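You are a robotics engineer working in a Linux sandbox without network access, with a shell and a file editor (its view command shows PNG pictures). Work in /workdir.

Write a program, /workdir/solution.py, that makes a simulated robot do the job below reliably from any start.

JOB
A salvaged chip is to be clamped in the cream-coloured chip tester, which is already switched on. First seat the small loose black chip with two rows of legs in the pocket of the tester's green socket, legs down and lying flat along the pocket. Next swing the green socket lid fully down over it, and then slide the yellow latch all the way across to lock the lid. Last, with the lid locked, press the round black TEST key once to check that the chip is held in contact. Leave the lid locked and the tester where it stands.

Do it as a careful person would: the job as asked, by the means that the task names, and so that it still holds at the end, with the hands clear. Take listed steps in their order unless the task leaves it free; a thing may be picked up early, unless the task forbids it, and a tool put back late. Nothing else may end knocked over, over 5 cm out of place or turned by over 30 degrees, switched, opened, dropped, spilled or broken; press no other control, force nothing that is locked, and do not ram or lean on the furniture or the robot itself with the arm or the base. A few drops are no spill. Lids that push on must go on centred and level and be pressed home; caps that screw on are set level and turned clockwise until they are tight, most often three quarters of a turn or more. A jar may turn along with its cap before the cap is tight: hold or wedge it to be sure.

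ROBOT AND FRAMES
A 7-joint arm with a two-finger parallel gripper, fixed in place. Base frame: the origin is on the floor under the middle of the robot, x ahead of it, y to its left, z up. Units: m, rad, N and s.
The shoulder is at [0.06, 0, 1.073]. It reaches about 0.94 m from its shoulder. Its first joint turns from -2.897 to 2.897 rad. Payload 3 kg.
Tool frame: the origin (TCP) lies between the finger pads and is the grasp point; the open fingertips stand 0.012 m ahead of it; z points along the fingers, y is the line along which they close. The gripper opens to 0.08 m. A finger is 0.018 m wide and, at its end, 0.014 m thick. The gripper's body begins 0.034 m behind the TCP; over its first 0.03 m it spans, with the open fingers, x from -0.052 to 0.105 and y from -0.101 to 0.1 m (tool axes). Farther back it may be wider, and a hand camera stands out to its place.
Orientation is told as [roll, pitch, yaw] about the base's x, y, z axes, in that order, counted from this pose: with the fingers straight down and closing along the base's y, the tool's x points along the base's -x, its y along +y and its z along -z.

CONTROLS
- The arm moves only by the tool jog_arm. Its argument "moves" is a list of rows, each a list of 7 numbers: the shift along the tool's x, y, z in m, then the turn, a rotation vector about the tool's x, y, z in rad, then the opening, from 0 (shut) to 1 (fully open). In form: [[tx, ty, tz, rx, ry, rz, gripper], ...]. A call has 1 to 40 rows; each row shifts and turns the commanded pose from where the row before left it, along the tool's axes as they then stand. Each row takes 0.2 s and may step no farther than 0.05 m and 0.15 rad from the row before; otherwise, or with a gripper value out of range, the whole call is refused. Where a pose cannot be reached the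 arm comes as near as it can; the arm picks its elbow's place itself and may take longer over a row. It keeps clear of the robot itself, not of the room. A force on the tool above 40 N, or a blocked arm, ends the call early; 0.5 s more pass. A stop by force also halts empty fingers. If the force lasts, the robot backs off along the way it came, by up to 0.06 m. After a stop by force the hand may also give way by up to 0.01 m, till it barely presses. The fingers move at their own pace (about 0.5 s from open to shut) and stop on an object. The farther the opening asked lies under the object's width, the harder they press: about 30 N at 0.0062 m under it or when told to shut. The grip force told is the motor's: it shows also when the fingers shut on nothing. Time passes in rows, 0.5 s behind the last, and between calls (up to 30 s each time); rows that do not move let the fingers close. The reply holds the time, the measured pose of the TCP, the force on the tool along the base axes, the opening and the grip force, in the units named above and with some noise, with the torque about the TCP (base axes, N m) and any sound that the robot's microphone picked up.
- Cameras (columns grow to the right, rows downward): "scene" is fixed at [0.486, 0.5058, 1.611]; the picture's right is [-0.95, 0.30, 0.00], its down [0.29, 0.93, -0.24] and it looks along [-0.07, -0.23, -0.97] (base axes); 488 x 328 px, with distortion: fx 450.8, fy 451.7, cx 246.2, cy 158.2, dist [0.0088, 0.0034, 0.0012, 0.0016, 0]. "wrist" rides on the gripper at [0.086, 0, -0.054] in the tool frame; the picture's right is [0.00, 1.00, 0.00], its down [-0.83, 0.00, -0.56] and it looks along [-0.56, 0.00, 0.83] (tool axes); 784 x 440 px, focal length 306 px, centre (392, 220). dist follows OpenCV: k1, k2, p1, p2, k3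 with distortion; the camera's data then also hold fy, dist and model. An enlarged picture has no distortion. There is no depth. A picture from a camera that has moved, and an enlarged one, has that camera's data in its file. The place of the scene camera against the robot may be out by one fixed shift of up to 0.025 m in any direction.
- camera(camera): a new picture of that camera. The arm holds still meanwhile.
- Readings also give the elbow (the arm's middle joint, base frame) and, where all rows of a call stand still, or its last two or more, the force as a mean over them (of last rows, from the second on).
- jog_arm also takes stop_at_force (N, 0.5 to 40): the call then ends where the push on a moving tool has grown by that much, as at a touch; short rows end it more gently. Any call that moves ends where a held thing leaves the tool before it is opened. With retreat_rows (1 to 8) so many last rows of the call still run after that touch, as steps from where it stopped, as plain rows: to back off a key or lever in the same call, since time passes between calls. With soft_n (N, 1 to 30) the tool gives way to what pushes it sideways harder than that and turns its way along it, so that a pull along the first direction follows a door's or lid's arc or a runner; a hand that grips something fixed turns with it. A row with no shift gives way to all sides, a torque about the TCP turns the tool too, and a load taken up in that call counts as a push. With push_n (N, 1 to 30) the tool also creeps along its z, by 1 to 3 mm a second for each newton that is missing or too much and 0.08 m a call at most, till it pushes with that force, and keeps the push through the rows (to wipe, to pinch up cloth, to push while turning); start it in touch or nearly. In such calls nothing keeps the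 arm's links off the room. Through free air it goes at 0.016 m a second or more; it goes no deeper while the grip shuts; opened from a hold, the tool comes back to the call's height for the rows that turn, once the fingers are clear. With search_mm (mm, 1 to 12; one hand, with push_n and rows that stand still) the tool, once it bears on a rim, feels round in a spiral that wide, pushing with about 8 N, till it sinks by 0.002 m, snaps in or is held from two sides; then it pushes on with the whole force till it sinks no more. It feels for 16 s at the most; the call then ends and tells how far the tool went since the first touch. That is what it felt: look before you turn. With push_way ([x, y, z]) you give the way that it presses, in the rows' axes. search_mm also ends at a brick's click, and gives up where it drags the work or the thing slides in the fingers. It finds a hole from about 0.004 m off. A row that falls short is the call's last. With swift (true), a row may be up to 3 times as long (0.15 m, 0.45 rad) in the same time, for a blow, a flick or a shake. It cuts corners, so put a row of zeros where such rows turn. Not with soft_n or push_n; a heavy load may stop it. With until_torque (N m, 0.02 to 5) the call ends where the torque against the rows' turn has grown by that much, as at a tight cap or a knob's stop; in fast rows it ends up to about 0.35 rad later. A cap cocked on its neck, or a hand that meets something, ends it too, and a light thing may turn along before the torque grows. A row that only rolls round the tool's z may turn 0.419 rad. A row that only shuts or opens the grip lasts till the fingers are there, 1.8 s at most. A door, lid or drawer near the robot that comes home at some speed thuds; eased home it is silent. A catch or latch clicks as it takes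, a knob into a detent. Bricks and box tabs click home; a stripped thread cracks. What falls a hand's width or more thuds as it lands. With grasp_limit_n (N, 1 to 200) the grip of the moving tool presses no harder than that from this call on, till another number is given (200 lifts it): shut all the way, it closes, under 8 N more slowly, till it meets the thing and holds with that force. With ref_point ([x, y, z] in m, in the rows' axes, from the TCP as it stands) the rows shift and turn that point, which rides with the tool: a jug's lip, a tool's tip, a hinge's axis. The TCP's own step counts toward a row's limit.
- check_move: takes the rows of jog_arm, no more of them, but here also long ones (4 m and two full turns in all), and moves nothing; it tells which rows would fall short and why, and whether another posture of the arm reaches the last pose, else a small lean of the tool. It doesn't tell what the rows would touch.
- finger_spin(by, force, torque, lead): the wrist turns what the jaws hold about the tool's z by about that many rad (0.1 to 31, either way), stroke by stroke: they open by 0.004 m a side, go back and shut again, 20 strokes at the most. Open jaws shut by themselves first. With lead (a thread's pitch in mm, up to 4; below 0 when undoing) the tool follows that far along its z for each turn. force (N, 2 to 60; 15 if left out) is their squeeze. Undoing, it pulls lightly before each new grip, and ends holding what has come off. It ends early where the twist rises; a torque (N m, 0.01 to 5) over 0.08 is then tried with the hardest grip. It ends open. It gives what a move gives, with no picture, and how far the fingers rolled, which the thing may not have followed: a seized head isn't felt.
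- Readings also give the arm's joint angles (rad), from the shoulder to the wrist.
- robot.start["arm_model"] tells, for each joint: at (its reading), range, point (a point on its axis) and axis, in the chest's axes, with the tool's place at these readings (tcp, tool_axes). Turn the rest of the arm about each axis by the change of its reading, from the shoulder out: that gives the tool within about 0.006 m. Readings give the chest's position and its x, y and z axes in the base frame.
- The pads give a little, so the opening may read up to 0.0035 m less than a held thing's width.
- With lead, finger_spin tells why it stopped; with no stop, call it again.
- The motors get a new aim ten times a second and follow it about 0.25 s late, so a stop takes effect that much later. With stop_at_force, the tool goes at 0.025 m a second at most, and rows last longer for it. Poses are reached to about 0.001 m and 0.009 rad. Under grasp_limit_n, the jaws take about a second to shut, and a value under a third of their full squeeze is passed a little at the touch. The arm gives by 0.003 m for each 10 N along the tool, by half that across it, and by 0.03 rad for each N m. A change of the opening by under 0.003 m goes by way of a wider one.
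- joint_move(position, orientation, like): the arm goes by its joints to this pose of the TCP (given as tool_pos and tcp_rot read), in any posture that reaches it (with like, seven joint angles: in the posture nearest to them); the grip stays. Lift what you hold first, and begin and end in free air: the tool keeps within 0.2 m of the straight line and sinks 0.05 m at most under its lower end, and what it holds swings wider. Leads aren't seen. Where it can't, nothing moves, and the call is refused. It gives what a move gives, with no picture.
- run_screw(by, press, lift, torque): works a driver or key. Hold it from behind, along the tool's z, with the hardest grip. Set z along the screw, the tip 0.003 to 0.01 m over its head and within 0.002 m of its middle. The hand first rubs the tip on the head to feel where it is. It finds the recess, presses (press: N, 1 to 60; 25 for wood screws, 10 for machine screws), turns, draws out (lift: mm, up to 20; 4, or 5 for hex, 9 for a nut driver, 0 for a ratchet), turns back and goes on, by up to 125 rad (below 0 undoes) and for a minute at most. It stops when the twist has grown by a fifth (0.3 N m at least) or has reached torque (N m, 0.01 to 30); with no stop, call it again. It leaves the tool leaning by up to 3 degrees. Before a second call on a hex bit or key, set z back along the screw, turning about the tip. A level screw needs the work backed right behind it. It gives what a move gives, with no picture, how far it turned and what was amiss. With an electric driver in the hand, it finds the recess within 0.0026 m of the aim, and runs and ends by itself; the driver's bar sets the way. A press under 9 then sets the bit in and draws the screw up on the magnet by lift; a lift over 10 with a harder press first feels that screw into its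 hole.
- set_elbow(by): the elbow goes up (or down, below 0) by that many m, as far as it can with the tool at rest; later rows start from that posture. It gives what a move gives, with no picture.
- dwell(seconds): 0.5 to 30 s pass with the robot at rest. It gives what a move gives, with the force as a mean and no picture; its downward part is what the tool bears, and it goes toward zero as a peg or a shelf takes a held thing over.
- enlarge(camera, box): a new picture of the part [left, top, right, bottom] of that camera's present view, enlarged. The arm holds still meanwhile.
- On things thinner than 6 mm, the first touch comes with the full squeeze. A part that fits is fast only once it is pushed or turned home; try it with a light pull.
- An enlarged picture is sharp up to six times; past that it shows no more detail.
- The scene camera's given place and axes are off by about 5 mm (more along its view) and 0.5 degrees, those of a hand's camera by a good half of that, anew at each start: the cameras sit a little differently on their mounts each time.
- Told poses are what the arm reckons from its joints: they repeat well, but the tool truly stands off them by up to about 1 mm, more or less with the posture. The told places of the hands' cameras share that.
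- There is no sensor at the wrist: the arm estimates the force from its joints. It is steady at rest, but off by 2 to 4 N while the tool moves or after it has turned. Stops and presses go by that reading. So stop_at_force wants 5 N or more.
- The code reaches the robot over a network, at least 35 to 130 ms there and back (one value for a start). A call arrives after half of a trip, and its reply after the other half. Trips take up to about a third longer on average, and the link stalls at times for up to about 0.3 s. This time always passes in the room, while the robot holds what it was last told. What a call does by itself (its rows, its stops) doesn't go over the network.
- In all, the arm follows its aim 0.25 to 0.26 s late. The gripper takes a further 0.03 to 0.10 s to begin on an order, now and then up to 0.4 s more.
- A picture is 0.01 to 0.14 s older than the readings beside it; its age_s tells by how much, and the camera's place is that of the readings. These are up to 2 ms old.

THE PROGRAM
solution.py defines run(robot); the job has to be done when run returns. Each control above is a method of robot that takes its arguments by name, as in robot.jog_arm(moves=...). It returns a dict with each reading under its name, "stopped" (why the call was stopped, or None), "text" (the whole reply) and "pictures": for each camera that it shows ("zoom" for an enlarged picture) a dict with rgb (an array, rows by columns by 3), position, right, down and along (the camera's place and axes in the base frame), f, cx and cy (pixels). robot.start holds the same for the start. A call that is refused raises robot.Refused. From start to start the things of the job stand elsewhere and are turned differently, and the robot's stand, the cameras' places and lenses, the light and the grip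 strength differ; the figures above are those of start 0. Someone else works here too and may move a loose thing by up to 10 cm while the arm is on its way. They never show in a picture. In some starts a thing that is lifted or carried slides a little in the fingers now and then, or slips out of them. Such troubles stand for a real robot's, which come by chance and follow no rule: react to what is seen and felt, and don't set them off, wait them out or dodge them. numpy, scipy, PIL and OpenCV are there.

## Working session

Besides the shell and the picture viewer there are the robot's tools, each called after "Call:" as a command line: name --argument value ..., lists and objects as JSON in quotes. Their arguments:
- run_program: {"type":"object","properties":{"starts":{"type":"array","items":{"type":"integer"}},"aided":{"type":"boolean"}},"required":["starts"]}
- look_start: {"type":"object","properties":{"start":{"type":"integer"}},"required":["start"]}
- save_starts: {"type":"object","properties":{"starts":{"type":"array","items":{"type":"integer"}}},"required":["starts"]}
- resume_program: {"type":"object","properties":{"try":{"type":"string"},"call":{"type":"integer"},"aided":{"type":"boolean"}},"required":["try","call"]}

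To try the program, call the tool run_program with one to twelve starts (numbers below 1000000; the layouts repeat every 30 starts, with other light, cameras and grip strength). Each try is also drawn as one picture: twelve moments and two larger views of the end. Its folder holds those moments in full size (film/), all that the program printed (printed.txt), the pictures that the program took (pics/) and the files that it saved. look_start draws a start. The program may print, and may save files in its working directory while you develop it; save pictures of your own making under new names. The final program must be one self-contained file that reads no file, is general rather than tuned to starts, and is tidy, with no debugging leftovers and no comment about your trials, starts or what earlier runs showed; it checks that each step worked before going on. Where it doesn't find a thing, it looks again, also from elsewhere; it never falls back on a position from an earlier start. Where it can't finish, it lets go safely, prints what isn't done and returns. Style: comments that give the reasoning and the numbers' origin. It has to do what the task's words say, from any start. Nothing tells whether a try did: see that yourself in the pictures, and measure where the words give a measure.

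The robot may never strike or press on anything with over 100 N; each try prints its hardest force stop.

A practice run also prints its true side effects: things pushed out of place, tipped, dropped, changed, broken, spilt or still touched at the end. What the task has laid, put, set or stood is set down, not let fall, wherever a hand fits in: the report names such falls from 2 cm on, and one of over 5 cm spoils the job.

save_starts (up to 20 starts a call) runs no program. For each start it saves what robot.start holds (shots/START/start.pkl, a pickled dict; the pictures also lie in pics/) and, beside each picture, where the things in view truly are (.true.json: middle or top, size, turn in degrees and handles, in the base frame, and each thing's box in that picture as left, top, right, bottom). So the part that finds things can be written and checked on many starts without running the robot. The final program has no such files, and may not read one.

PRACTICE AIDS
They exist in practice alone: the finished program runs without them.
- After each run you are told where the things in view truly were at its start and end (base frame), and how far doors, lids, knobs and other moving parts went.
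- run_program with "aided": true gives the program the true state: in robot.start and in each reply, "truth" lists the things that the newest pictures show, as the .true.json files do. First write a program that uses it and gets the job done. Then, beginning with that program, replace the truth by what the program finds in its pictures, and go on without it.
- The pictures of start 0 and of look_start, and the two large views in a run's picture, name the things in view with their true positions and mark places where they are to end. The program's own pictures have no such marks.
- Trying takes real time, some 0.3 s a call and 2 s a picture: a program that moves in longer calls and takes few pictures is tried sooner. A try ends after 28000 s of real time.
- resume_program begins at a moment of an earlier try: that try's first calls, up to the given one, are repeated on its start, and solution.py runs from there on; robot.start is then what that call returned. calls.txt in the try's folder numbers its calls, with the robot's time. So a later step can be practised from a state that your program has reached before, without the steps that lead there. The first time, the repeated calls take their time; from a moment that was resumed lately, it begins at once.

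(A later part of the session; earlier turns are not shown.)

View /workdir/start0/pics/000_scene.png

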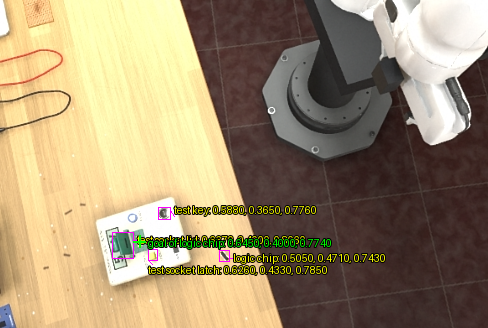

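```bash
cd /workdir && cat dev/summ.txt; cat dev/sm.py; cat shots/0/pics/000_scene.true.json | head -c 3000
```

```text
0 [0.1855, 0.3295, 1.0045] [0.    0.    1.073] (328, 488, 3) 450.8 [0.486  0.5058 1.611 ] 305.5 (440, 784, 3)
     logic chip {'centre': [0.505, 0.471, 0.743], 'size': [0.019, 0.008, 0.006], 'yaw': -68.0, 'tilt': 0, 'foot_top_z': [0.74, 0.746]}
     test socket {'top': [0.645, 0.4, 0.774], 'size': [0.021, 0.009], 'yaw': -90.0}
     test socket lid {'centre': [0.667, 0.4, 0.806], 'handles': [[0.676, 0.4, 0.827]], 'axis': [0.0, 1.0, 0.0], 'pivot': [0.662, 0.4, 0.782], 'now': 100.0, 'shut_open': [0.0, 100.0]}
     test socket latch {'centre': [0.626, 0.433, 0.785], 'handles': [[0.626, 0.434, 0.789]], 'axis': [0.0, -1.0, 0.0], 'now': 0.0, 'shut_open': [0.007, 0.0]}
     test key {'centre': [0.588, 0.365, 0.776], 'handles': [[0.588, 0.365, 0.777]], 'axis': [0.0, 0.0, -1.0], 'now': -0.0, 'shut_open': [0.0, 0.002]}
1 [0.4098, 0.0642, 0.999] [-0.    -0.     1.073] (328, 488, 3) 450.8 [0.6506 0.1679 1.5548] 305.5 (440, 784, 3)
     logic chip {'centre': [0.512, 0.269, 0.743], 'size': [0.019, 0.008, 0.006], 'yaw': 172.0, 'tilt': 0, 'foot_top_z': [0.74, 0.746]}
     test socket {'top': [0.545, 0.35, 0.774], 'size': [0.021, 0.009], 'yaw': -90.0}
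     test socket lid {'centre': [0.567, 0.35, 0.806], 'handles': [[0.576, 0.35, 0.827]], 'axis': [0.0, 1.0, 0.0], 'pivot': [0.562, 0.35, 0.782], 'now': 100.0, 'shut_open': [0.0, 100.0]}
     test socket latch {'centre': [0.526, 0.383, 0.785], 'handles': [[0.526, 0.384, 0.789]], 'axis': [0.0, -1.0, 0.0], 'now': 0.0, 'shut_open': [0.007, 0.0]}
     test key {'centre': [0.488, 0.315, 0.776], 'handles': [[0.488, 0.315, 0.777]], 'axis': [0.0, 0.0, -1.0], 'now': -0.0, 'shut_open': [0.0, 0.002]}
     supply trimmer {'centre': [0.546, 0.306, 0.777], 'axis': [0.0, 0.0, -1.0], 'pivot': [0.546, 0.306, 0.774], 'now': 120.0, 'shut_open': [0.0, 240.0]}
     black test lead {'centre': [0.695, 0.018, 0.747], 'corners': [[0.797, -0.007, 0.78], [0.754, 0.05, 0.745], [0.626, 0.039, 0.742], [0.622, 0.011, 0.742]], 'top_z': 0.78}
     chip tester switch {'centre': [0.485, 0.375, 0.779], 'handles': [[0.485, 0.375, 0.78]], 'axis': [0.0, -1.0, 0.0], 'now': 0.01, 'shut_open': [0.0, 0.01]}
     chip tester {'centre': [0.54, 0.35, 0.763], 'size': [0.124, 0.15, 0.046], 'yaw': -90.0, 'tilt': 0, 'foot_top_z': [0.74, 0.786]}
     red test lead {'centre': [0.694, -0.068, 0.747], 'corners': [[0.754, -0.1, 0.745], [0.797, -0.043, 0.78], [0.616, -0.062, 0.742], [0.619, -0.084, 0.742]], 'top_z': 0.78}
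     used perfboard {'centre': [0.64, -0.2, 0.741], 'size': [0.08, 0.055, 0.002], 'yaw': -90.0, 'tilt': 0, 'foot_top_z': [0.74, 0.742]}
2 [0.3435, 0.4419, 1.0581] [ 0.    -0.     1.073] (328, 488, 3) 389.1 [0.4785 0.247  1.6367] 305.5 (440, 784, 3)
     logic chip {'centre': [0.779, 0.474, 0.743], 'size': [0.019, 0.008, 0.006], 'yaw': 146.0, 'tilt': 0, 'foot_top_z': [0.74, 0.746]}
     test socket {'top': [0.645, 0.4, 0.774], 'size': [0.021, 0.009], 'yaw': -90.0}
     test socket lid {'centre': [0.667, 0.4, 0.806], 'handles': [[0.676, 0.4, 0.827]], 'axis': [0.0, 1.0, 0.0], 'pivot': [0.662, 0.4, 0.782], 'now': 100.0, 'shut_open': [0.0, 100.0]}
     test socket latch {'centre': [0.626, 0.433, 0.785], 'handles': [[0.626, 0.434, 0.789]], 'axis': [0.0, -1.0, 0.0], 'now': 0.0, 'shut_open': [0.007, 0.0]}
     test key {'centre': [0.588, 0.365, 0.776], 'handles': [[0.588, 0.365, 0.777]], 'axis': [0.0, 0.0, -1.0], 'now': -0.0, 'shut_open': [0.0, 0.002]}
     chip tester switch {'centre': [0.585, 0.425, 0.779], 'handles': [[0.585, 0.425, 0.78]], 'axis': [0.0, -1.0, 0.0], 'now': 0.01, 'shut_open': [0.0, 0.01]}
     chip tester {'centre': [0.64, 0.4, 0.763], 'size': [0.124, 0.15, 0.046], 'yaw': -90.0, 'tilt': 0, 'foot_top_z': [0.74, 0.786]}
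3 [0.1416, 0.42, 1.024] [-0.    -0.     1.073] (328, 488, 3) 450.8 [0.2191 0.5046 1.5918] 305.5 (440, 784, 3)
     logic chip {'centre': [0.51, 0.486, 0.743], 'size': [0.019, 0.008, 0.006], 'yaw': 163.0, 'tilt': 0, 'foot_top_z': [0.74, 0.746]}
     test socket {'top': [0.595, 0.4, 0.774], 'size': [0.021, 0.009], 'yaw': -90.0}
     test socket lid {'centre': [0.617, 0.4, 0.806], 'handles': [[0.626, 0.4, 0.827]], 'axis': [0.0, 1.0, 0.0], 'pivot': [0.612, 0.4, 0.782], 'now': 100.0, 'shut_open': [0.0, 100.0]}
     test socket latch {'centre': [0.576, 0.433, 0.785], 'handles': [[0.576, 0.434, 0.789]], 'axis': [0.0, -1.0, 0.0], 'now': 0.0, 'shut_open': [0.007, 0.0]}
     test key {'centre': [0.538, 0.365, 0.776], 'handles': [[0.538, 0.365, 0.777]], 'axis': [0.0, 0.0, -1.0], 'now': -0.0, 'shut_open': [0.0, 0.002]}
4 [0.0527, 0.5536, 1.0066] [ 0.    -0.     1.073] (328, 488, 3) 373.2 [0.3063 0.3242 1.6016] 305.5 (440, 784, 3)
     logic chip {'centre': [0.16, 0.779, 0.743], 'size': [0.019, 0.008, 0.006], 'yaw': -52.0, 'tilt': 0, 'foot_top_z': [0.74, 0.746]}
     test socket {'top': [0.35, 0.595, 0.774], 'size': [0.021, 0.009], 'yaw': 0.0}
     test socket lid {'centre': [0.35, 0.617, 0.806], 'handles': [[0.35, 0.626, 0.827]], 'axis': [-1.0, 0.0, 0.0], 'pivot': [0.35, 0.612, 0.782], 'now': 100.0, 'shut_open': [0.0, 100.0]}
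     test socket latch {'centre': [0.317, 0.576, 0.785], 'handles': [[0.316, 0.576, 0.789]], 'axis': [1.0, 0.0, 0.0], 'now': 0.0, 'shut_open': [0.007, 0.0]}
     test key {'centre': [0.385, 0.538, 0.776], 'handles': [[0.385, 0.538, 0.777]], 'axis': [0.0, 0.0, -1.0], 'now': -0.0, 'shut_open': [0.0, 0.002]}
     spare circuit board {'centre': [0.055, 0.74, 0.761], 'size': [0.098, 0.159, 0.042], 'yaw': 0.0, 'tilt': 0, 'foot_top_z': [0.74, 0.782]}
     green pump nozzle {'centre': [-0.032, 0.729, 0.75], 'size': [0.02, 0.02, 0.027], 'yaw': 87.0, 'tilt': 90, 'foot_top_z': [0.74, 0.76]}
     yellow pocket screwdriver {'centre': [-0.084, 0.697, 0.746], 'size': [0.013, 0.011, 0.123], 'yaw': 92.0, 'tilt': 90, 'foot_top_z': [0.74, 0.751]}
     chip tester switch {'centre': [0.325, 0.535, 0.779], 'handles': [[0.325, 0.535, 0.78]], 'axis': [1.0, 0.0, 0.0], 'now': 0.01, 'shut_open': [0.0, 0.01]}
     chip tester {'centre': [0.35, 0.59, 0.763], 'size': [0.124, 0.15, 0.046], 'yaw': 0.0, 'tilt': 0, 'foot_top_z': [0.74, 0.786]}
     red soldering iron {'centre': [-0.028, 0.88, 0.801], 'size': [0.031, 0.031, 0.224], 'yaw': 90.0, 'tilt': 91, 'foot_top_z': [0.783, 0.819]}
     iron stand {'centre': [-0.02, 0.88, 0.779], 'size': [0.2, 0.07, 0.078], 'yaw': 0.0, 'tilt': 0, 'foot_top_z': [0.74, 0.817]}
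     perfboard {'centre': [0.15, 0.874, 0.741], 'size': [0.08, 0.055, 0.002], 'yaw': 0.0, 'tilt': 0, 'foot_top_z': [0.74, 0.742]}
     dusty filter {'centre': [0.18, 0.928, 0.848], 'size': [0.12, 0.009, 0.148], 'yaw': 0.0, 'tilt': 0, 'foot_top_z': [0.774, 0.922]}
5 [0.4053, -0.1009, 1.0063] [ 0.    -0.     1.073] (328, 488, 3) 450.8 [0.4611 0.1699 1.6919] 305.5 (440, 784, 3)
     logic chip {'centre': [0.697, 0.38, 0.743], 'size': [0.019, 0.008, 0.006], 'yaw': -158.0, 'tilt': 0, 'foot_top_z': [0.74, 0.746]}
     test socket {'top': [0.595, 0.35, 0.774], 'size': [0.021, 0.009], 'yaw': -90.0}
     test socket lid {'centre': [0.617, 0.35, 0.806], 'handles': [[0.626, 0.35, 0.827]], 'axis': [0.0, 1.0, 0.0], 'pivot': [0.612, 0.35, 0.782], 'now': 100.0, 'shut_open': [0.0, 100.0]}
     test socket latch {'centre': [0.576, 0.383, 0.785], 'handles': [[0.576, 0.384, 0.789]], 'axis': [0.0, -1.0, 0.0], 'now': 0.0, 'shut_open': [0.007, 0.0]}
     test key {'centre': [0.538, 0.315, 0.776], 'handles': [[0.538, 0.315, 0.777]], 'axis': [0.0, 0.0, -1.0], 'now': -0.0, 'shut_open': [0.0, 0.002]}
     used perfboard {'centre': [0.69, -0.2, 0.741], 'size': [0.08, 0.055, 0.002], 'yaw': -90.0, 'tilt': 0, 'foot_top_z': [0.74, 0.742]}
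     red test lead {'centre': [0.744, -0.068, 0.747], 'corners': [[0.804, -0.1, 0.745], [0.847, -0.043, 0.78], [0.666, -0.062, 0.742], [0.669, -0.084, 0.742]], 'top_z': 0.78}
     black test lead {'centre': [0.745, 0.017, 0.747], 'corners': [[0.847, -0.007, 0.78], [0.804, 0.05, 0.745], [0.676, 0.039, 0.742], [0.672, 0.011, 0.742]], 'top_z': 0.78}
6 [0.4329, 0.2193, 0.9917] [0.    0.    1.073] (328, 488, 3) 450.8 [0.5487 0.5223 1.5301] 305.5 (440, 784, 3)
     logic chip {'centre': [0.468, 0.409, 0.743], 'size': [0.019, 0.008, 0.006], 'yaw': 110.0, 'tilt': 0, 'foot_top_z': [0.74, 0.746]}
     test socket {'top': [0.595, 0.3, 0.774], 'size': [0.021, 0.009], 'yaw': -90.0}
     test socket lid {'centre': [0.617, 0.3, 0.806], 'handles': [[0.626, 0.3, 0.827]], 'axis': [0.0, 1.0, 0.0], 'pivot': [0.612, 0.3, 0.782], 'now': 100.0, 'shut_open': [0.0, 100.0]}
     test socket latch {'centre': [0.576, 0.333, 0.785], 'handles': [[0.576, 0.334, 0.789]], 'axis': [0.0, -1.0, 0.0], 'now': 0.0, 'shut_open': [0.007, 0.0]}
     test key {'centre': [0.538, 0.265, 0.776], 'handles': [[0.538, 0.265, 0.777]], 'axis': [0.0, 0.0, -1.0], 'now': -0.0, 'shut_open': [0.0, 0.002]}
     chip tester switch {'centre': [0.535, 0.325, 0.779], 'handles': [[0.535, 0.325, 0.78]], 'axis': [0.0, -1.0, 0.0], 'now': 0.01, 'shut_open': [0.0, 0.01]}
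     supply trimmer {'centre': [0.596, 0.256, 0.777], 'axis': [0.0, 0.0, -1.0], 'pivot': [0.596, 0.256, 0.774], 'now': 120.0, 'shut_open': [0.0, 240.0]}
     chip tester {'centre': [0.59, 0.3, 0.763], 'size': [0.124, 0.15, 0.046], 'yaw': -90.0, 'tilt': 0, 'foot_top_z': [0.74, 0.786]}
7 [0.4595, 0.2061, 1.0624] [0.    0.    1.073] (328, 488, 3) 437.7 [0.6243 0.3622 1.6166] 305.5 (440, 784, 3)
     logic chip {'centre': [0.638, 0.481, 0.743], 'size': [0.019, 0.008, 0.006], 'yaw': 126.0, 'tilt': 0, 'foot_top_z': [0.74, 0.746]}
     test socket {'top': [0.545, 0.35, 0.774], 'size': [0.021, 0.009], 'yaw': -90.0}
     test socket lid {'centre': [0.567, 0.35, 0.806], 'handles': [[0.576, 0.35, 0.827]], 'axis': [0.0, 1.0, 0.0], 'pivot': [0.562, 0.35, 0.782], 'now': 100.0, 'shut_open': [0.0, 100.0]}
     test socket latch {'centre': [0.526, 0.383, 0.785], 'handles': [[0.526, 0.384, 0.789]], 'axis': [0.0, -1.0, 0.0], 'now': 0.0, 'shut_open': [0.007, 0.0]}
     test key {'centre': [0.488, 0.315, 0.776], 'handles': [[0.488, 0.315, 0.777]], 'axis': [0.0, 0.0, -1.0], 'now': -0.0, 'shut_open': [0.0, 0.002]}
     supply trimmer {'centre': [0.546, 0.306, 0.777], 'axis': [0.0, 0.0, -1.0], 'pivot': [0.546, 0.306, 0.774], 'now': 120.0, 'shut_open': [0.0, 240.0]}
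     chip tester switch {'centre': [0.485, 0.375, 0.779], 'handles': [[0.485, 0.375, 0.78]], 'axis': [0.0, -1.0, 0.0], 'now': 0.01, 'shut_open': [0.0, 0.01]}
     chip tester {'centre': [0.54, 0.35, 0.763], 'size': [0.124, 0.15, 0.046], 'yaw': -90.0, 'tilt': 0, 'foot_top_z': [0.74, 0.786]}
     black test lead {'centre': [0.695, 0.017, 0.747], 'corners': [[0.797, -0.007, 0.78], [0.754, 0.05, 0.745], [0.626, 0.039, 0.742], [0.622, 0.011, 0.742]], 'top_z': 0.78}
8 [0.3756, 0.0095, 1.0756] [ 0.    -0.     1.073] (328, 488, 3) 450.8 [0.5672 0.3307 1.7254] 305.5 (440, 784, 3)
     logic chip {'centre': [0.532, 0.675, 0.743], 'size': [0.019, 0.008, 0.006], 'yaw': 103.0, 'tilt': 0, 'foot_top_z': [0.74, 0.746]}
     test socket {'top': [0.595, 0.35, 0.774], 'size': [0.021, 0.009], 'yaw': -90.0}
     test socket lid {'centre': [0.617, 0.35, 0.806], 'handles': [[0.626, 0.35, 0.827]], 'axis': [0.0, 1.0, 0.0], 'pivot': [0.612, 0.35, 0.782], 'now': 100.0, 'shut_open': [0.0, 100.0]}
     test socket latch {'centre': [0.576, 0.383, 0.785], 'handles': [[0.576, 0.384, 0.789]], 'axis': [0.0, -1.0, 0.0], 'now': 0.0, 'shut_open': [0.007, 0.0]}
     test key {'centre': [0.538, 0.315, 0.776], 'handles': [[0.538, 0.315, 0.777]], 'axis': [0.0, 0.0, -1.0], 'now': -0.0, 'shut_open': [0.0, 0.002]}
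9 [0.2206, 0.3497, 1.026] [ 0.    -0.     1.073] (328, 488, 3) 450.8 [0.2514 0.4517 1.5849] 305.5 (440, 784, 3)
     logic chip {'centre': [0.535, 0.467, 0.743], 'size': [0.019, 0.008, 0.006], 'yaw': -55.0, 'tilt': 0, 'foot_top_z': [0.74, 0.746]}
     test socket {'top': [0.545, 0.35, 0.774], 'size': [0.021, 0.009], 'yaw': -90.0}
     test socket lid {'centre': [0.567, 0.35, 0.806], 'handles': [[0.576, 0.35, 0.827]], 'axis': [0.0, 1.0, 0.0], 'pivot': [0.562, 0.35, 0.782], 'now': 100.0, 'shut_open': [0.0, 100.0]}
     test socket latch {'centre': [0.526, 0.383, 0.785], 'handles': [[0.526, 0.384, 0.789]], 'axis': [0.0, -1.0, 0.0], 'now': 0.0, 'shut_open': [0.007, 0.0]}
     test key {'centre': [0.488, 0.315, 0.776], 'handles': [[0.488, 0.315, 0.777]], 'axis': [0.0, 0.0, -1.0], 'now': -0.0, 'shut_open': [0.0, 0.002]}
     chip tester switch {'centre': [0.485, 0.375, 0.779], 'handles': [[0.485, 0.375, 0.78]], 'axis': [0.0, -1.0, 0.0], 'now': 0.01, 'shut_open': [0.0, 0.01]}
     chip tester {'centre': [0.54, 0.35, 0.763], 'size': [0.124, 0.15, 0.046], 'yaw': -90.0, 'tilt': 0, 'foot_top_z': [0.74, 0.786]}
10 [0.3135, -0.4291, 1.0731] [-0.    -0.     1.073] (328, 488, 3) 450.8 [ 0.3397 -0.3726  1.7077] 305.5 (440, 784, 3)
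     logic chip {'centre': [0.878, -0.076, 0.743], 'size': [0.019, 0.008, 0.006], 'yaw': -172.0, 'tilt': 0, 'foot_top_z': [0.74, 0.746]}
     test socket {'top': [0.668, -0.173, 0.774], 'size': [0.021, 0.009], 'yaw': -135.0}
     test socket lid {'centre': [0.684, -0.189, 0.806], 'handles': [[0.69, -0.195, 0.827]], 'axis': [0.71, 0.71, 0.0], 'pivot': [0.68, -0.185, 0.782], 'now': 100.0, 'shut_open': [0.0, 100.0]}
     test socket latch {'centre': [0.678, -0.136, 0.785], 'handles': [[0.679, -0.136, 0.789]], 'axis': [-0.71, -0.71, 0.0], 'now': 0.0, 'shut_open': [0.007, 0.0]}
     test key {'centre': [0.603, -0.158, 0.776], 'handles': [[0.603, -0.158, 0.777]], 'axis': [0.0, 0.0, -1.0], 'now': -0.0, 'shut_open': [0.0, 0.002]}
     used perfboard {'centre': [0.346, -0.629, 0.741], 'size': [0.08, 0.055, 0.002], 'yaw': -135.0, 'tilt': 0, 'foot_top_z': [0.74, 0.742]}
     red test lead {'centre': [0.479, -0.574, 0.747], 'corners': [[0.498, -0.639, 0.745], [0.569, -0.629, 0.78], [0.427, -0.515, 0.742], [0.414, -0.532, 0.742]], 'top_z': 0.78}
     black test lead {'centre': [0.539, -0.514, 0.747], 'corners': [[0.594, -0.604, 0.78], [0.604, -0.533, 0.745], [0.506, -0.45, 0.742], [0.483, -0.467, 0.742]], 'top_z': 0.78}
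     1 amp fuse {'centre': [0.417, -0.686, 0.747], 'size': [0.032, 0.006, 0.006], 'yaw': -135.0, 'tilt': 0, 'foot_top_z': [0.744, 0.75]}
     blown fuse {'centre': [0.377, -0.723, 0.747], 'size': [0.032, 0.006, 0.006], 'yaw': -135.0, 'tilt': 0, 'foot_top_z': [0.744, 0.75]}
11 [0.4494, 0.2732, 1.0685] [ 0.    -0.     1.073] (328, 488, 3) 450.8 [0.4282 0.3916 1.6241] 305.5 (440, 784, 3)
     logic chip {'centre': [0.644, 0.492, 0.743], 'size': [0.019, 0.008, 0.006], 'yaw': 100.0, 'tilt': 0, 'foot_top_z': [0.74, 0.746]}
     test socket {'top': [0.595, 0.35, 0.774], 'size': [0.021, 0.009], 'yaw': -90.0}
     test socket lid {'centre': [0.617, 0.35, 0.806], 'handles': [[0.626, 0.35, 0.827]], 'axis': [0.0, 1.0, 0.0], 'pivot': [0.612, 0.35, 0.782], 'now': 100.0, 'shut_open': [0.0, 100.0]}
     test socket latch {'centre': [0.576, 0.383, 0.785], 'handles': [[0.576, 0.384, 0.789]], 'axis': [0.0, -1.0, 0.0], 'now': 0.0, 'shut_open': [0.007, 0.0]}
     test key {'centre': [0.538, 0.315, 0.776], 'handles': [[0.538, 0.315, 0.777]], 'axis': [0.0, 0.0, -1.0], 'now': -0.0, 'shut_open': [0.0, 0.002]}
     chip tester switch {'centre': [0.535, 0.375, 0.779], 'handles': [[0.535, 0.375, 0.78]], 'axis': [0.0, -1.0, 0.0], 'now': 0.01, 'shut_open': [0.0, 0.01]}
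< truncated lines 108-180 >
... 'yaw': -9.0, 'tilt': 0, 'foot_top_z': [0.74, 0.746]}
     test socket {'top': [0.645, 0.3, 0.774], 'size': [0.021, 0.009], 'yaw': -90.0}
     test socket lid {'centre': [0.667, 0.3, 0.806], 'handles': [[0.676, 0.3, 0.827]], 'axis': [0.0, 1.0, 0.0], 'pivot': [0.662, 0.3, 0.782], 'now': 100.0, 'shut_open': [0.0, 100.0]}
     test socket latch {'centre': [0.626, 0.333, 0.785], 'handles': [[0.626, 0.334, 0.789]], 'axis': [0.0, -1.0, 0.0], 'now': 0.0, 'shut_open': [0.007, 0.0]}
     test key {'centre': [0.588, 0.265, 0.776], 'handles': [[0.588, 0.265, 0.777]], 'axis': [0.0, 0.0, -1.0], 'now': -0.0, 'shut_open': [0.0, 0.002]}
     supply trimmer {'centre': [0.646, 0.256, 0.777], 'axis': [0.0, 0.0, -1.0], 'pivot': [0.646, 0.256, 0.774], 'now': 120.0, 'shut_open': [0.0, 240.0]}
     black test lead {'centre': [0.795, -0.033, 0.747], 'corners': [[0.897, -0.057, 0.78], [0.854, 0.0, 0.745], [0.726, -0.011, 0.742], [0.722, -0.039, 0.742]], 'top_z': 0.78}
     red test lead {'centre': [0.794, -0.118, 0.747], 'corners': [[0.854, -0.15, 0.745], [0.897, -0.093, 0.78], [0.716, -0.112, 0.742], [0.719, -0.134, 0.742]], 'top_z': 0.78}
     chip tester switch {'centre': [0.585, 0.325, 0.779], 'handles': [[0.585, 0.325, 0.78]], 'axis': [0.0, -1.0, 0.0], 'now': 0.01, 'shut_open': [0.0, 0.01]}
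     chip tester {'centre': [0.64, 0.3, 0.763], 'size': [0.124, 0.15, 0.046], 'yaw': -90.0, 'tilt': 0, 'foot_top_z': [0.74, 0.786]}
     used perfboard {'centre': [0.74, -0.25, 0.741], 'size': [0.08, 0.055, 0.002], 'yaw': -90.0, 'tilt': 0, 'foot_top_z': [0.74, 0.742]}
20 [0.1827, 0.3287, 1.0245] [-0.     0.     1.073] (328, 488, 3) 450.8 [0.3391 0.3372 1.702 ] 305.5 (440, 784, 3)
     logic chip {'centre': [0.602, 0.678, 0.743], 'size': [0.019, 0.008, 0.006], 'yaw': 172.0, 'tilt': 0, 'foot_top_z': [0.74, 0.746]}
     test socket {'top': [0.645, 0.3, 0.774], 'size': [0.021, 0.009], 'yaw': -90.0}
     test socket lid {'centre': [0.667, 0.3, 0.806], 'handles': [[0.676, 0.3, 0.827]], 'axis': [0.0, 1.0, 0.0], 'pivot': [0.662, 0.3, 0.782], 'now': 100.0, 'shut_open': [0.0, 100.0]}
     test socket latch {'centre': [0.626, 0.333, 0.785], 'handles': [[0.626, 0.334, 0.789]], 'axis': [0.0, -1.0, 0.0], 'now': 0.0, 'shut_open': [0.007, 0.0]}
     test key {'centre': [0.588, 0.265, 0.776], 'handles': [[0.588, 0.265, 0.777]], 'axis': [0.0, 0.0, -1.0], 'now': -0.0, 'shut_open': [0.0, 0.002]}
21 [0.4045, 0.0116, 1.0267] [0.    0.    1.073] (328, 488, 3) 450.8 [0.6261 0.0296 1.6766] 305.5 (440, 784, 3)
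     logic chip {'centre': [0.741, 0.478, 0.743], 'size': [0.019, 0.008, 0.006], 'yaw': -23.0, 'tilt': 0, 'foot_top_z': [0.74, 0.746]}
     test socket {'top': [0.545, 0.35, 0.774], 'size': [0.021, 0.009], 'yaw': -90.0}
     test socket lid {'centre': [0.567, 0.35, 0.806], 'handles': [[0.576, 0.35, 0.827]], 'axis': [0.0, 1.0, 0.0], 'pivot': [0.562, 0.35, 0.782], 'now': 100.0, 'shut_open': [0.0, 100.0]}
     test socket latch {'centre': [0.526, 0.383, 0.785], 'handles': [[0.526, 0.384, 0.789]], 'axis': [0.0, -1.0, 0.0], 'now': 0.0, 'shut_open': [0.007, 0.0]}
     test key {'centre': [0.488, 0.315, 0.776], 'handles': [[0.488, 0.315, 0.777]], 'axis': [0.0, 0.0, -1.0], 'now': -0.0, 'shut_open': [0.0, 0.002]}
     black test lead {'centre': [0.695, 0.017, 0.747], 'corners': [[0.797, -0.007, 0.78], [0.754, 0.05, 0.745], [0.626, 0.039, 0.742], [0.622, 0.011, 0.742]], 'top_z': 0.78}
     red test lead {'centre': [0.694, -0.068, 0.747], 'corners': [[0.754, -0.1, 0.745], [0.797, -0.043, 0.78], [0.616, -0.062, 0.742], [0.619, -0.084, 0.742]], 'top_z': 0.78}
     supply trimmer {'centre': [0.546, 0.306, 0.777], 'axis': [0.0, 0.0, -1.0], 'pivot': [0.546, 0.306, 0.774], 'now': 120.0, 'shut_open': [0.0, 240.0]}
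     used perfboard {'centre': [0.64, -0.2, 0.741], 'size': [0.08, 0.055, 0.002], 'yaw': -90.0, 'tilt': 0, 'foot_top_z': [0.74, 0.742]}
     chip tester switch {'centre': [0.485, 0.375, 0.779], 'handles': [[0.485, 0.375, 0.78]], 'axis': [0.0, -1.0, 0.0], 'now': 0.01, 'shut_open': [0.0, 0.01]}
22 [0.4758, -0.0366, 1.065] [0.    0.    1.073] (328, 488, 3) 450.8 [0.2838 0.0929 1.6243] 305.5 (440, 784, 3)
     logic chip {'centre': [0.504, 0.425, 0.743], 'size': [0.019, 0.008, 0.006], 'yaw': 43.0, 'tilt': 0, 'foot_top_z': [0.74, 0.746]}
     test socket {'top': [0.645, 0.4, 0.774], 'size': [0.021, 0.009], 'yaw': -90.0}
     test socket lid {'centre': [0.667, 0.4, 0.806], 'handles': [[0.676, 0.4, 0.827]], 'axis': [0.0, 1.0, 0.0], 'pivot': [0.662, 0.4, 0.782], 'now': 100.0, 'shut_open': [0.0, 100.0]}
     test socket latch {'centre': [0.626, 0.433, 0.785], 'handles': [[0.626, 0.434, 0.789]], 'axis': [0.0, -1.0, 0.0], 'now': 0.0, 'shut_open': [0.007, 0.0]}
     test key {'centre': [0.588, 0.365, 0.776], 'handles': [[0.588, 0.365, 0.777]], 'axis': [0.0, 0.0, -1.0], 'now': -0.0, 'shut_open': [0.0, 0.002]}
     used perfboard {'centre': [0.74, -0.15, 0.741], 'size': [0.08, 0.055, 0.002], 'yaw': -90.0, 'tilt': 0, 'foot_top_z': [0.74, 0.742]}
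     red test lead {'centre': [0.794, -0.018, 0.747], 'corners': [[0.854, -0.05, 0.745], [0.897, 0.007, 0.78], [0.716, -0.012, 0.742], [0.719, -0.034, 0.742]], 'top_z': 0.78}
23 [0.2407, 0.4276, 1.0123] [0.    0.    1.073] (328, 488, 3) 450.8 [0.696  0.3971 1.6162] 305.5 (440, 784, 3)
     logic chip {'centre': [0.561, 0.667, 0.743], 'size': [0.019, 0.008, 0.006], 'yaw': 177.0, 'tilt': 0, 'foot_top_z': [0.74, 0.746]}
     test socket {'top': [0.545, 0.4, 0.774], 'size': [0.021, 0.009], 'yaw': -90.0}
     test socket lid {'centre': [0.567, 0.4, 0.806], 'handles': [[0.576, 0.4, 0.827]], 'axis': [0.0, 1.0, 0.0], 'pivot': [0.562, 0.4, 0.782], 'now': 100.0, 'shut_open': [0.0, 100.0]}
     test socket latch {'centre': [0.526, 0.433, 0.785], 'handles': [[0.526, 0.434, 0.789]], 'axis': [0.0, -1.0, 0.0], 'now': 0.0, 'shut_open': [0.007, 0.0]}
     test key {'centre': [0.488, 0.365, 0.776], 'handles': [[0.488, 0.365, 0.777]], 'axis': [0.0, 0.0, -1.0], 'now': -0.0, 'shut_open': [0.0, 0.002]}
     chip tester switch {'centre': [0.485, 0.425, 0.779], 'handles': [[0.485, 0.425, 0.78]], 'axis': [0.0, -1.0, 0.0], 'now': 0.01, 'shut_open': [0.0, 0.01]}
     supply trimmer {'centre': [0.546, 0.356, 0.777], 'axis': [0.0, 0.0, -1.0], 'pivot': [0.546, 0.356, 0.774], 'now': 120.0, 'shut_open': [0.0, 240.0]}
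     chip tester {'centre': [0.54, 0.4, 0.763], 'size': [0.124, 0.15, 0.046], 'yaw': -90.0, 'tilt': 0, 'foot_top_z': [0.74, 0.786]}
24 [0.3996, 0.0511, 1.0259] [0.    0.    1.073] (328, 488, 3) 450.8 [0.6814 0.083  1.6315] 305.5 (440, 784, 3)
     logic chip {'centre': [0.743, 0.347, 0.743], 'size': [0.019, 0.008, 0.006], 'yaw': 102.0, 'tilt': 0, 'foot_top_z': [0.74, 0.746]}
     test socket {'top': [0.595, 0.3, 0.774], 'size': [0.021, 0.009], 'yaw': -90.0}
     test socket lid {'centre': [0.617, 0.3, 0.806], 'handles': [[0.626, 0.3, 0.827]], 'axis': [0.0, 1.0, 0.0], 'pivot': [0.612, 0.3, 0.782], 'now': 100.0, 'shut_open': [0.0, 100.0]}
     test socket latch {'centre': [0.576, 0.333, 0.785], 'handles': [[0.576, 0.334, 0.789]], 'axis': [0.0, -1.0, 0.0], 'now': 0.0, 'shut_open': [0.007, 0.0]}
     test key {'centre': [0.538, 0.265, 0.776], 'handles': [[0.538, 0.265, 0.777]], 'axis': [0.0, 0.0, -1.0], 'now': -0.0, 'shut_open': [0.0, 0.002]}
     supply trimmer {'centre': [0.596, 0.256, 0.777], 'axis': [0.0, 0.0, -1.0], 'pivot': [0.596, 0.256, 0.774], 'now': 120.0, 'shut_open': [0.0, 240.0]}
     chip tester switch {'centre': [0.535, 0.325, 0.779], 'handles': [[0.535, 0.325, 0.78]], 'axis': [0.0, -1.0, 0.0], 'now': 0.01, 'shut_open': [0.0, 0.01]}
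     chip tester {'centre': [0.59, 0.3, 0.763], 'size': [0.124, 0.15, 0.046], 'yaw': -90.0, 'tilt': 0, 'foot_top_z': [0.74, 0.786]}
25 [0.1759, 0.5087, 0.9994] [ 0.    -0.     1.073] (328, 488, 3) 415.6 [0.4961 0.1609 1.6718] 305.5 (440, 784, 3)
     logic chip {'centre': [0.611, 0.709, 0.743], 'size': [0.019, 0.008, 0.006], 'yaw': -68.0, 'tilt': 0, 'foot_top_z': [0.74, 0.746]}
     test socket {'top': [0.595, 0.35, 0.774], 'size': [0.021, 0.009], 'yaw': -90.0}
     test socket lid {'centre': [0.617, 0.35, 0.806], 'handles': [[0.626, 0.35, 0.827]], 'axis': [0.0, 1.0, 0.0], 'pivot': [0.612, 0.35, 0.782], 'now': 100.0, 'shut_open': [0.0, 100.0]}
     test socket latch {'centre': [0.576, 0.383, 0.785], 'handles': [[0.576, 0.384, 0.789]], 'axis': [0.0, -1.0, 0.0], 'now': 0.0, 'shut_open': [0.007, 0.0]}
     test key {'centre': [0.538, 0.315, 0.776], 'handles': [[0.538, 0.315, 0.777]], 'axis': [0.0, 0.0, -1.0], 'now': -0.0, 'shut_open': [0.0, 0.002]}
     chip tester switch {'centre': [0.535, 0.375, 0.779], 'handles': [[0.535, 0.375, 0.78]], 'axis': [0.0, -1.0, 0.0], 'now': 0.01, 'shut_open': [0.0, 0.01]}
26 [0.4166, 0.1917, 1.0643] [-0.     0.     1.073] (328, 488, 3) 450.8 [0.3149 0.4485 1.589 ] 305.5 (440, 784, 3)
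     logic chip {'centre': [0.611, 0.508, 0.743], 'size': [0.019, 0.008, 0.006], 'yaw': -45.0, 'tilt': 0, 'foot_top_z': [0.74, 0.746]}
     test socket {'top': [0.595, 0.4, 0.774], 'size': [0.021, 0.009], 'yaw': -90.0}
     test socket lid {'centre': [0.617, 0.4, 0.806], 'handles': [[0.626, 0.4, 0.827]], 'axis': [0.0, 1.0, 0.0], 'pivot': [0.612, 0.4, 0.782], 'now': 100.0, 'shut_open': [0.0, 100.0]}
     test socket latch {'centre': [0.576, 0.433, 0.785], 'handles': [[0.576, 0.434, 0.789]], 'axis': [0.0, -1.0, 0.0], 'now': 0.0, 'shut_open': [0.007, 0.0]}
     test key {'centre': [0.538, 0.365, 0.776], 'handles': [[0.538, 0.365, 0.777]], 'axis': [0.0, 0.0, -1.0], 'now': -0.0, 'shut_open': [0.0, 0.002]}
     chip tester switch {'centre': [0.535, 0.425, 0.779], 'handles': [[0.535, 0.425, 0.78]], 'axis': [0.0, -1.0, 0.0], 'now': 0.01, 'shut_open': [0.0, 0.01]}
     chip tester {'centre': [0.59, 0.4, 0.763], 'size': [0.124, 0.15, 0.046], 'yaw': -90.0, 'tilt': 0, 'foot_top_z': [0.74, 0.786]}
27 [0.422, -0.1524, 1.0539] [-0.     0.     1.073] (328, 488, 3) 450.8 [ 0.6064 -0.0346  1.6446] 305.5 (440, 784, 3)
     logic chip {'centre': [0.863, -0.114, 0.743], 'size': [0.019, 0.008, 0.006], 'yaw': 139.0, 'tilt': 0, 'foot_top_z': [0.74, 0.746]}
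     test socket {'top': [0.704, -0.138, 0.774], 'size': [0.021, 0.009], 'yaw': -135.0}
     test socket lid {'centre': [0.719, -0.153, 0.806], 'handles': [[0.725, -0.159, 0.827]], 'axis': [0.71, 0.71, 0.0], 'pivot': [0.716, -0.15, 0.782], 'now': 100.0, 'shut_open': [0.0, 100.0]}
     test socket latch {'centre': [0.714, -0.101, 0.785], 'handles': [[0.714, -0.1, 0.789]], 'axis': [-0.71, -0.71, 0.0], 'now': 0.0, 'shut_open': [0.007, 0.0]}
     test key {'centre': [0.639, -0.122, 0.776], 'handles': [[0.639, -0.122, 0.777]], 'axis': [0.0, 0.0, -1.0], 'now': -0.0, 'shut_open': [0.0, 0.002]}
     chip tester switch {'centre': [0.679, -0.078, 0.779], 'handles': [[0.679, -0.078, 0.78]], 'axis': [-0.71, -0.71, 0.0], 'now': 0.01, 'shut_open': [0.0, 0.01]}
     chip tester {'centre': [0.7, -0.134, 0.763], 'size': [0.124, 0.15, 0.046], 'yaw': -135.0, 'tilt': 0, 'foot_top_z': [0.74, 0.786]}
28 [0.4331, 0.3083, 1.0366] [0.    0.    1.073] (328, 488, 3) 450.8 [0.5843 0.1067 1.5484] 305.5 (440, 784, 3)
     logic chip {'centre': [0.488, 0.379, 0.743], 'size': [0.019, 0.008, 0.006], 'yaw': 180.0, 'tilt': 0, 'foot_top_z': [0.74, 0.746]}
     test socket {'top': [0.595, 0.35, 0.774], 'size': [0.021, 0.009], 'yaw': -90.0}
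     test socket lid {'centre': [0.617, 0.35, 0.806], 'handles': [[0.626, 0.35, 0.827]], 'axis': [0.0, 1.0, 0.0], 'pivot': [0.612, 0.35, 0.782], 'now': 100.0, 'shut_open': [0.0, 100.0]}
     test socket latch {'centre': [0.576, 0.383, 0.785], 'handles': [[0.576, 0.384, 0.789]], 'axis': [0.0, -1.0, 0.0], 'now': 0.0, 'shut_open': [0.007, 0.0]}
     test key {'centre': [0.538, 0.315, 0.776], 'handles': [[0.538, 0.315, 0.777]], 'axis': [0.0, 0.0, -1.0], 'now': -0.0, 'shut_open': [0.0, 0.002]}
     chip tester switch {'centre': [0.535, 0.375, 0.779], 'handles': [[0.535, 0.375, 0.78]], 'axis': [0.0, -1.0, 0.0], 'now': 0.01, 'shut_open': [0.0, 0.01]}
     supply trimmer {'centre': [0.596, 0.306, 0.777], 'axis': [0.0, 0.0, -1.0], 'pivot': [0.596, 0.306, 0.774], 'now': 120.0, 'shut_open': [0.0, 240.0]}
     chip tester {'centre': [0.59, 0.35, 0.763], 'size': [0.124, 0.15, 0.046], 'yaw': -90.0, 'tilt': 0, 'foot_top_z': [0.74, 0.786]}
29 [0.185, 0.497, 1.0697] [0.    0.    1.073] (328, 488, 3) 441.8 [0.462  0.434  1.6558] 305.5 (440, 784, 3)
     logic chip {'centre': [0.543, 0.615, 0.743], 'size': [0.019, 0.008, 0.006], 'yaw': -58.0, 'tilt': 0, 'foot_top_z': [0.74, 0.746]}
     test socket {'top': [0.545, 0.4, 0.774], 'size': [0.021, 0.009], 'yaw': -90.0}
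     test socket lid {'centre': [0.567, 0.4, 0.806], 'handles': [[0.576, 0.4, 0.827]], 'axis': [0.0, 1.0, 0.0], 'pivot': [0.562, 0.4, 0.782], 'now': 100.0, 'shut_open': [0.0, 100.0]}
     test socket latch {'centre': [0.526, 0.433, 0.785], 'handles': [[0.526, 0.434, 0.789]], 'axis': [0.0, -1.0, 0.0], 'now': 0.0, 'shut_open': [0.007, 0.0]}
     test key {'centre': [0.488, 0.365, 0.776], 'handles': [[0.488, 0.365, 0.777]], 'axis': [0.0, 0.0, -1.0], 'now': -0.0, 'shut_open': [0.0, 0.002]}
     chip tester switch {'centre': [0.485, 0.425, 0.779], 'handles': [[0.485, 0.425, 0.78]], 'axis': [0.0, -1.0, 0.0], 'now': 0.01, 'shut_open': [0.0, 0.01]}
import sys,cv2,numpy as np,pickle,glob
run,cols,sc=sys.argv[1],int(sys.argv[2]),float(sys.argv[3])
S=pickle.load(open(glob.glob(f'/workdir/runs/{run}*/shots.pkl')[0],'rb'))
ims=[]
for f in sys.argv[4:] or list(S):
    im=np.ascontiguousarray(S[f]['rgb'][...,::-1]); 
    if not ims: W,H=int(im.shape[1]*sc),int(im.shape[0]*sc)
    k=min(W/im.shape[1],H/im.shape[0]); im=cv2.resize(im,None,fx=k,fy=k,interpolation=cv2.INTER_AREA if k<1 else cv2.INTER_CUBIC)
    c=np.zeros((H,W,3),np.uint8); im=im[:H,:W]; c[:im.shape[0],:im.shape[1]]=im
    cv2.putText(c,f,(3,14),0,.5,(255,255,0),1); ims.append(c)
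while len(ims)%cols: ims.append(ims[0]*0)
cv2.imwrite('/workdir/dev/m.png',np.vstack([np.hstack(ims[i:i+cols]) for i in range(0,len(ims),cols)]))
{"time_s": 0.0, "things": [{"name": "logic chip", "centre": [0.505, 0.471, 0.743], "size": [0.019, 0.008, 0.006], "yaw": -68.0, "tilt": 0, "foot_top_z": [0.74, 0.746], "box": [219, 250, 229, 261]}, {"name": "test socket", "top": [0.645, 0.4, 0.774], "size": [0.021, 0.009], "yaw": -90.0}, {"name": "test socket lid", "centre": [0.667, 0.4, 0.806], "handles": [[0.676, 0.4, 0.827]], "moves": "turns", "axis": [0.0, 1.0, 0.0], "pivot": [0.662, 0.4, 0.782], "now": 100.0, "shut_open": [0.0, 100.0], "box": [112, 232, 133, 258]}, {"name": "test socket latch", "centre": [0.626, 0.433, 0.785], "handles": [[0.626, 0.434, 0.789]], "moves": "slides", "axis": [0.0, -1.0, 0.0], "now": 0.0, "shut_open": [0.007, 0.0], "box": [148, 249, 157, 260]}, {"name": "test key", "centre": [0.588, 0.365, 0.776], "handles": [[0.588, 0.365, 0.777]], "moves": "slides", "axis": [0.0, 0.0, -1.0], "now": -0.0, "shut_open": [0.0, 0.002], "box": [158, 207, 170, 219]}]}
```

```bash
cd /workdir && python dev/sm.py 007_start7 3 0.6 sc over fl t0 t1 w0 c0 c1 && cp dev/m.png dev/m2.png && python dev/sm.py 006 3 0.6 c3 c4 c5 p0 p1 p2 p3 p4
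```

```text
(no output)
```

View /workdir/dev/m2.png

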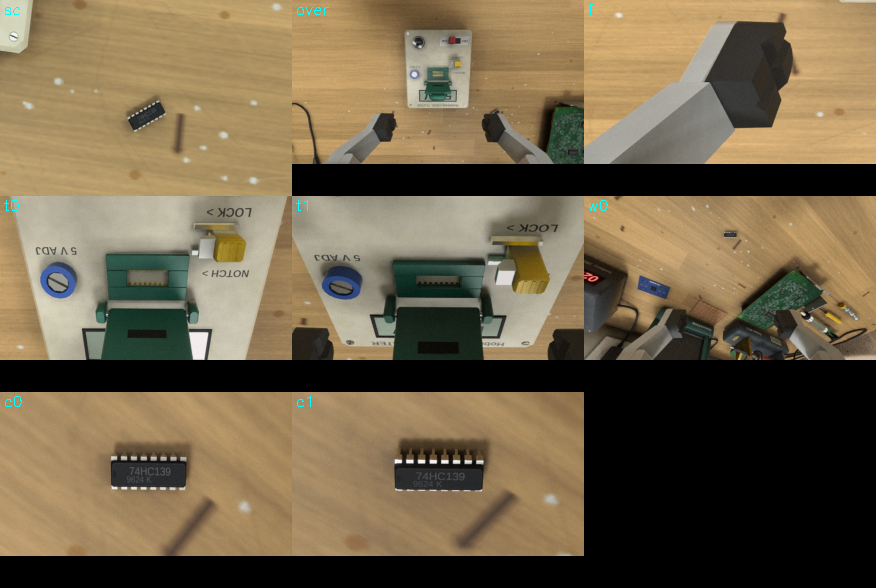

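View /workdir/dev/m.png

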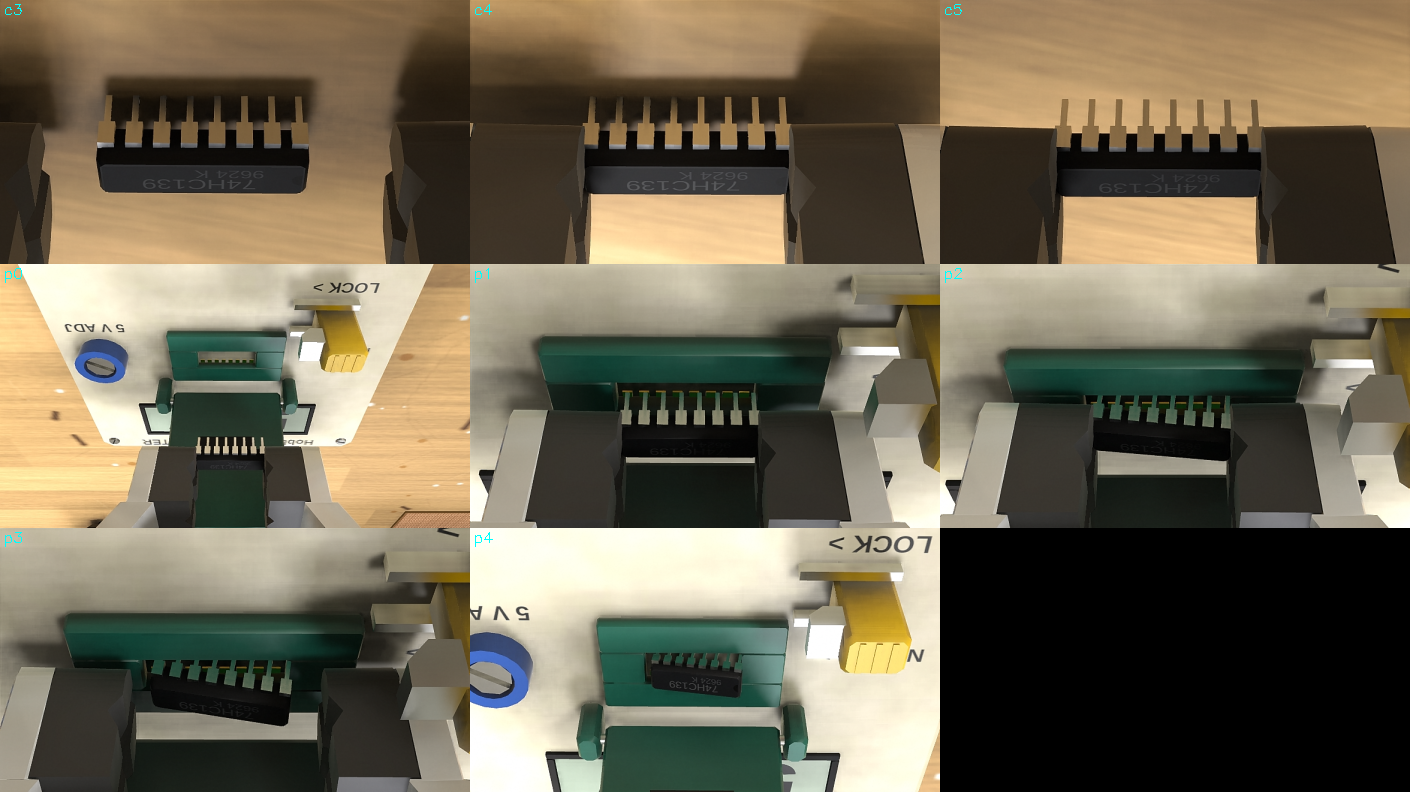

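```bash
cd /workdir && python dev/sm.py 008 3 0.55 l20 l1 l2 l3 k0 k1 k2 k3 k4
```

```text
(no output)
```

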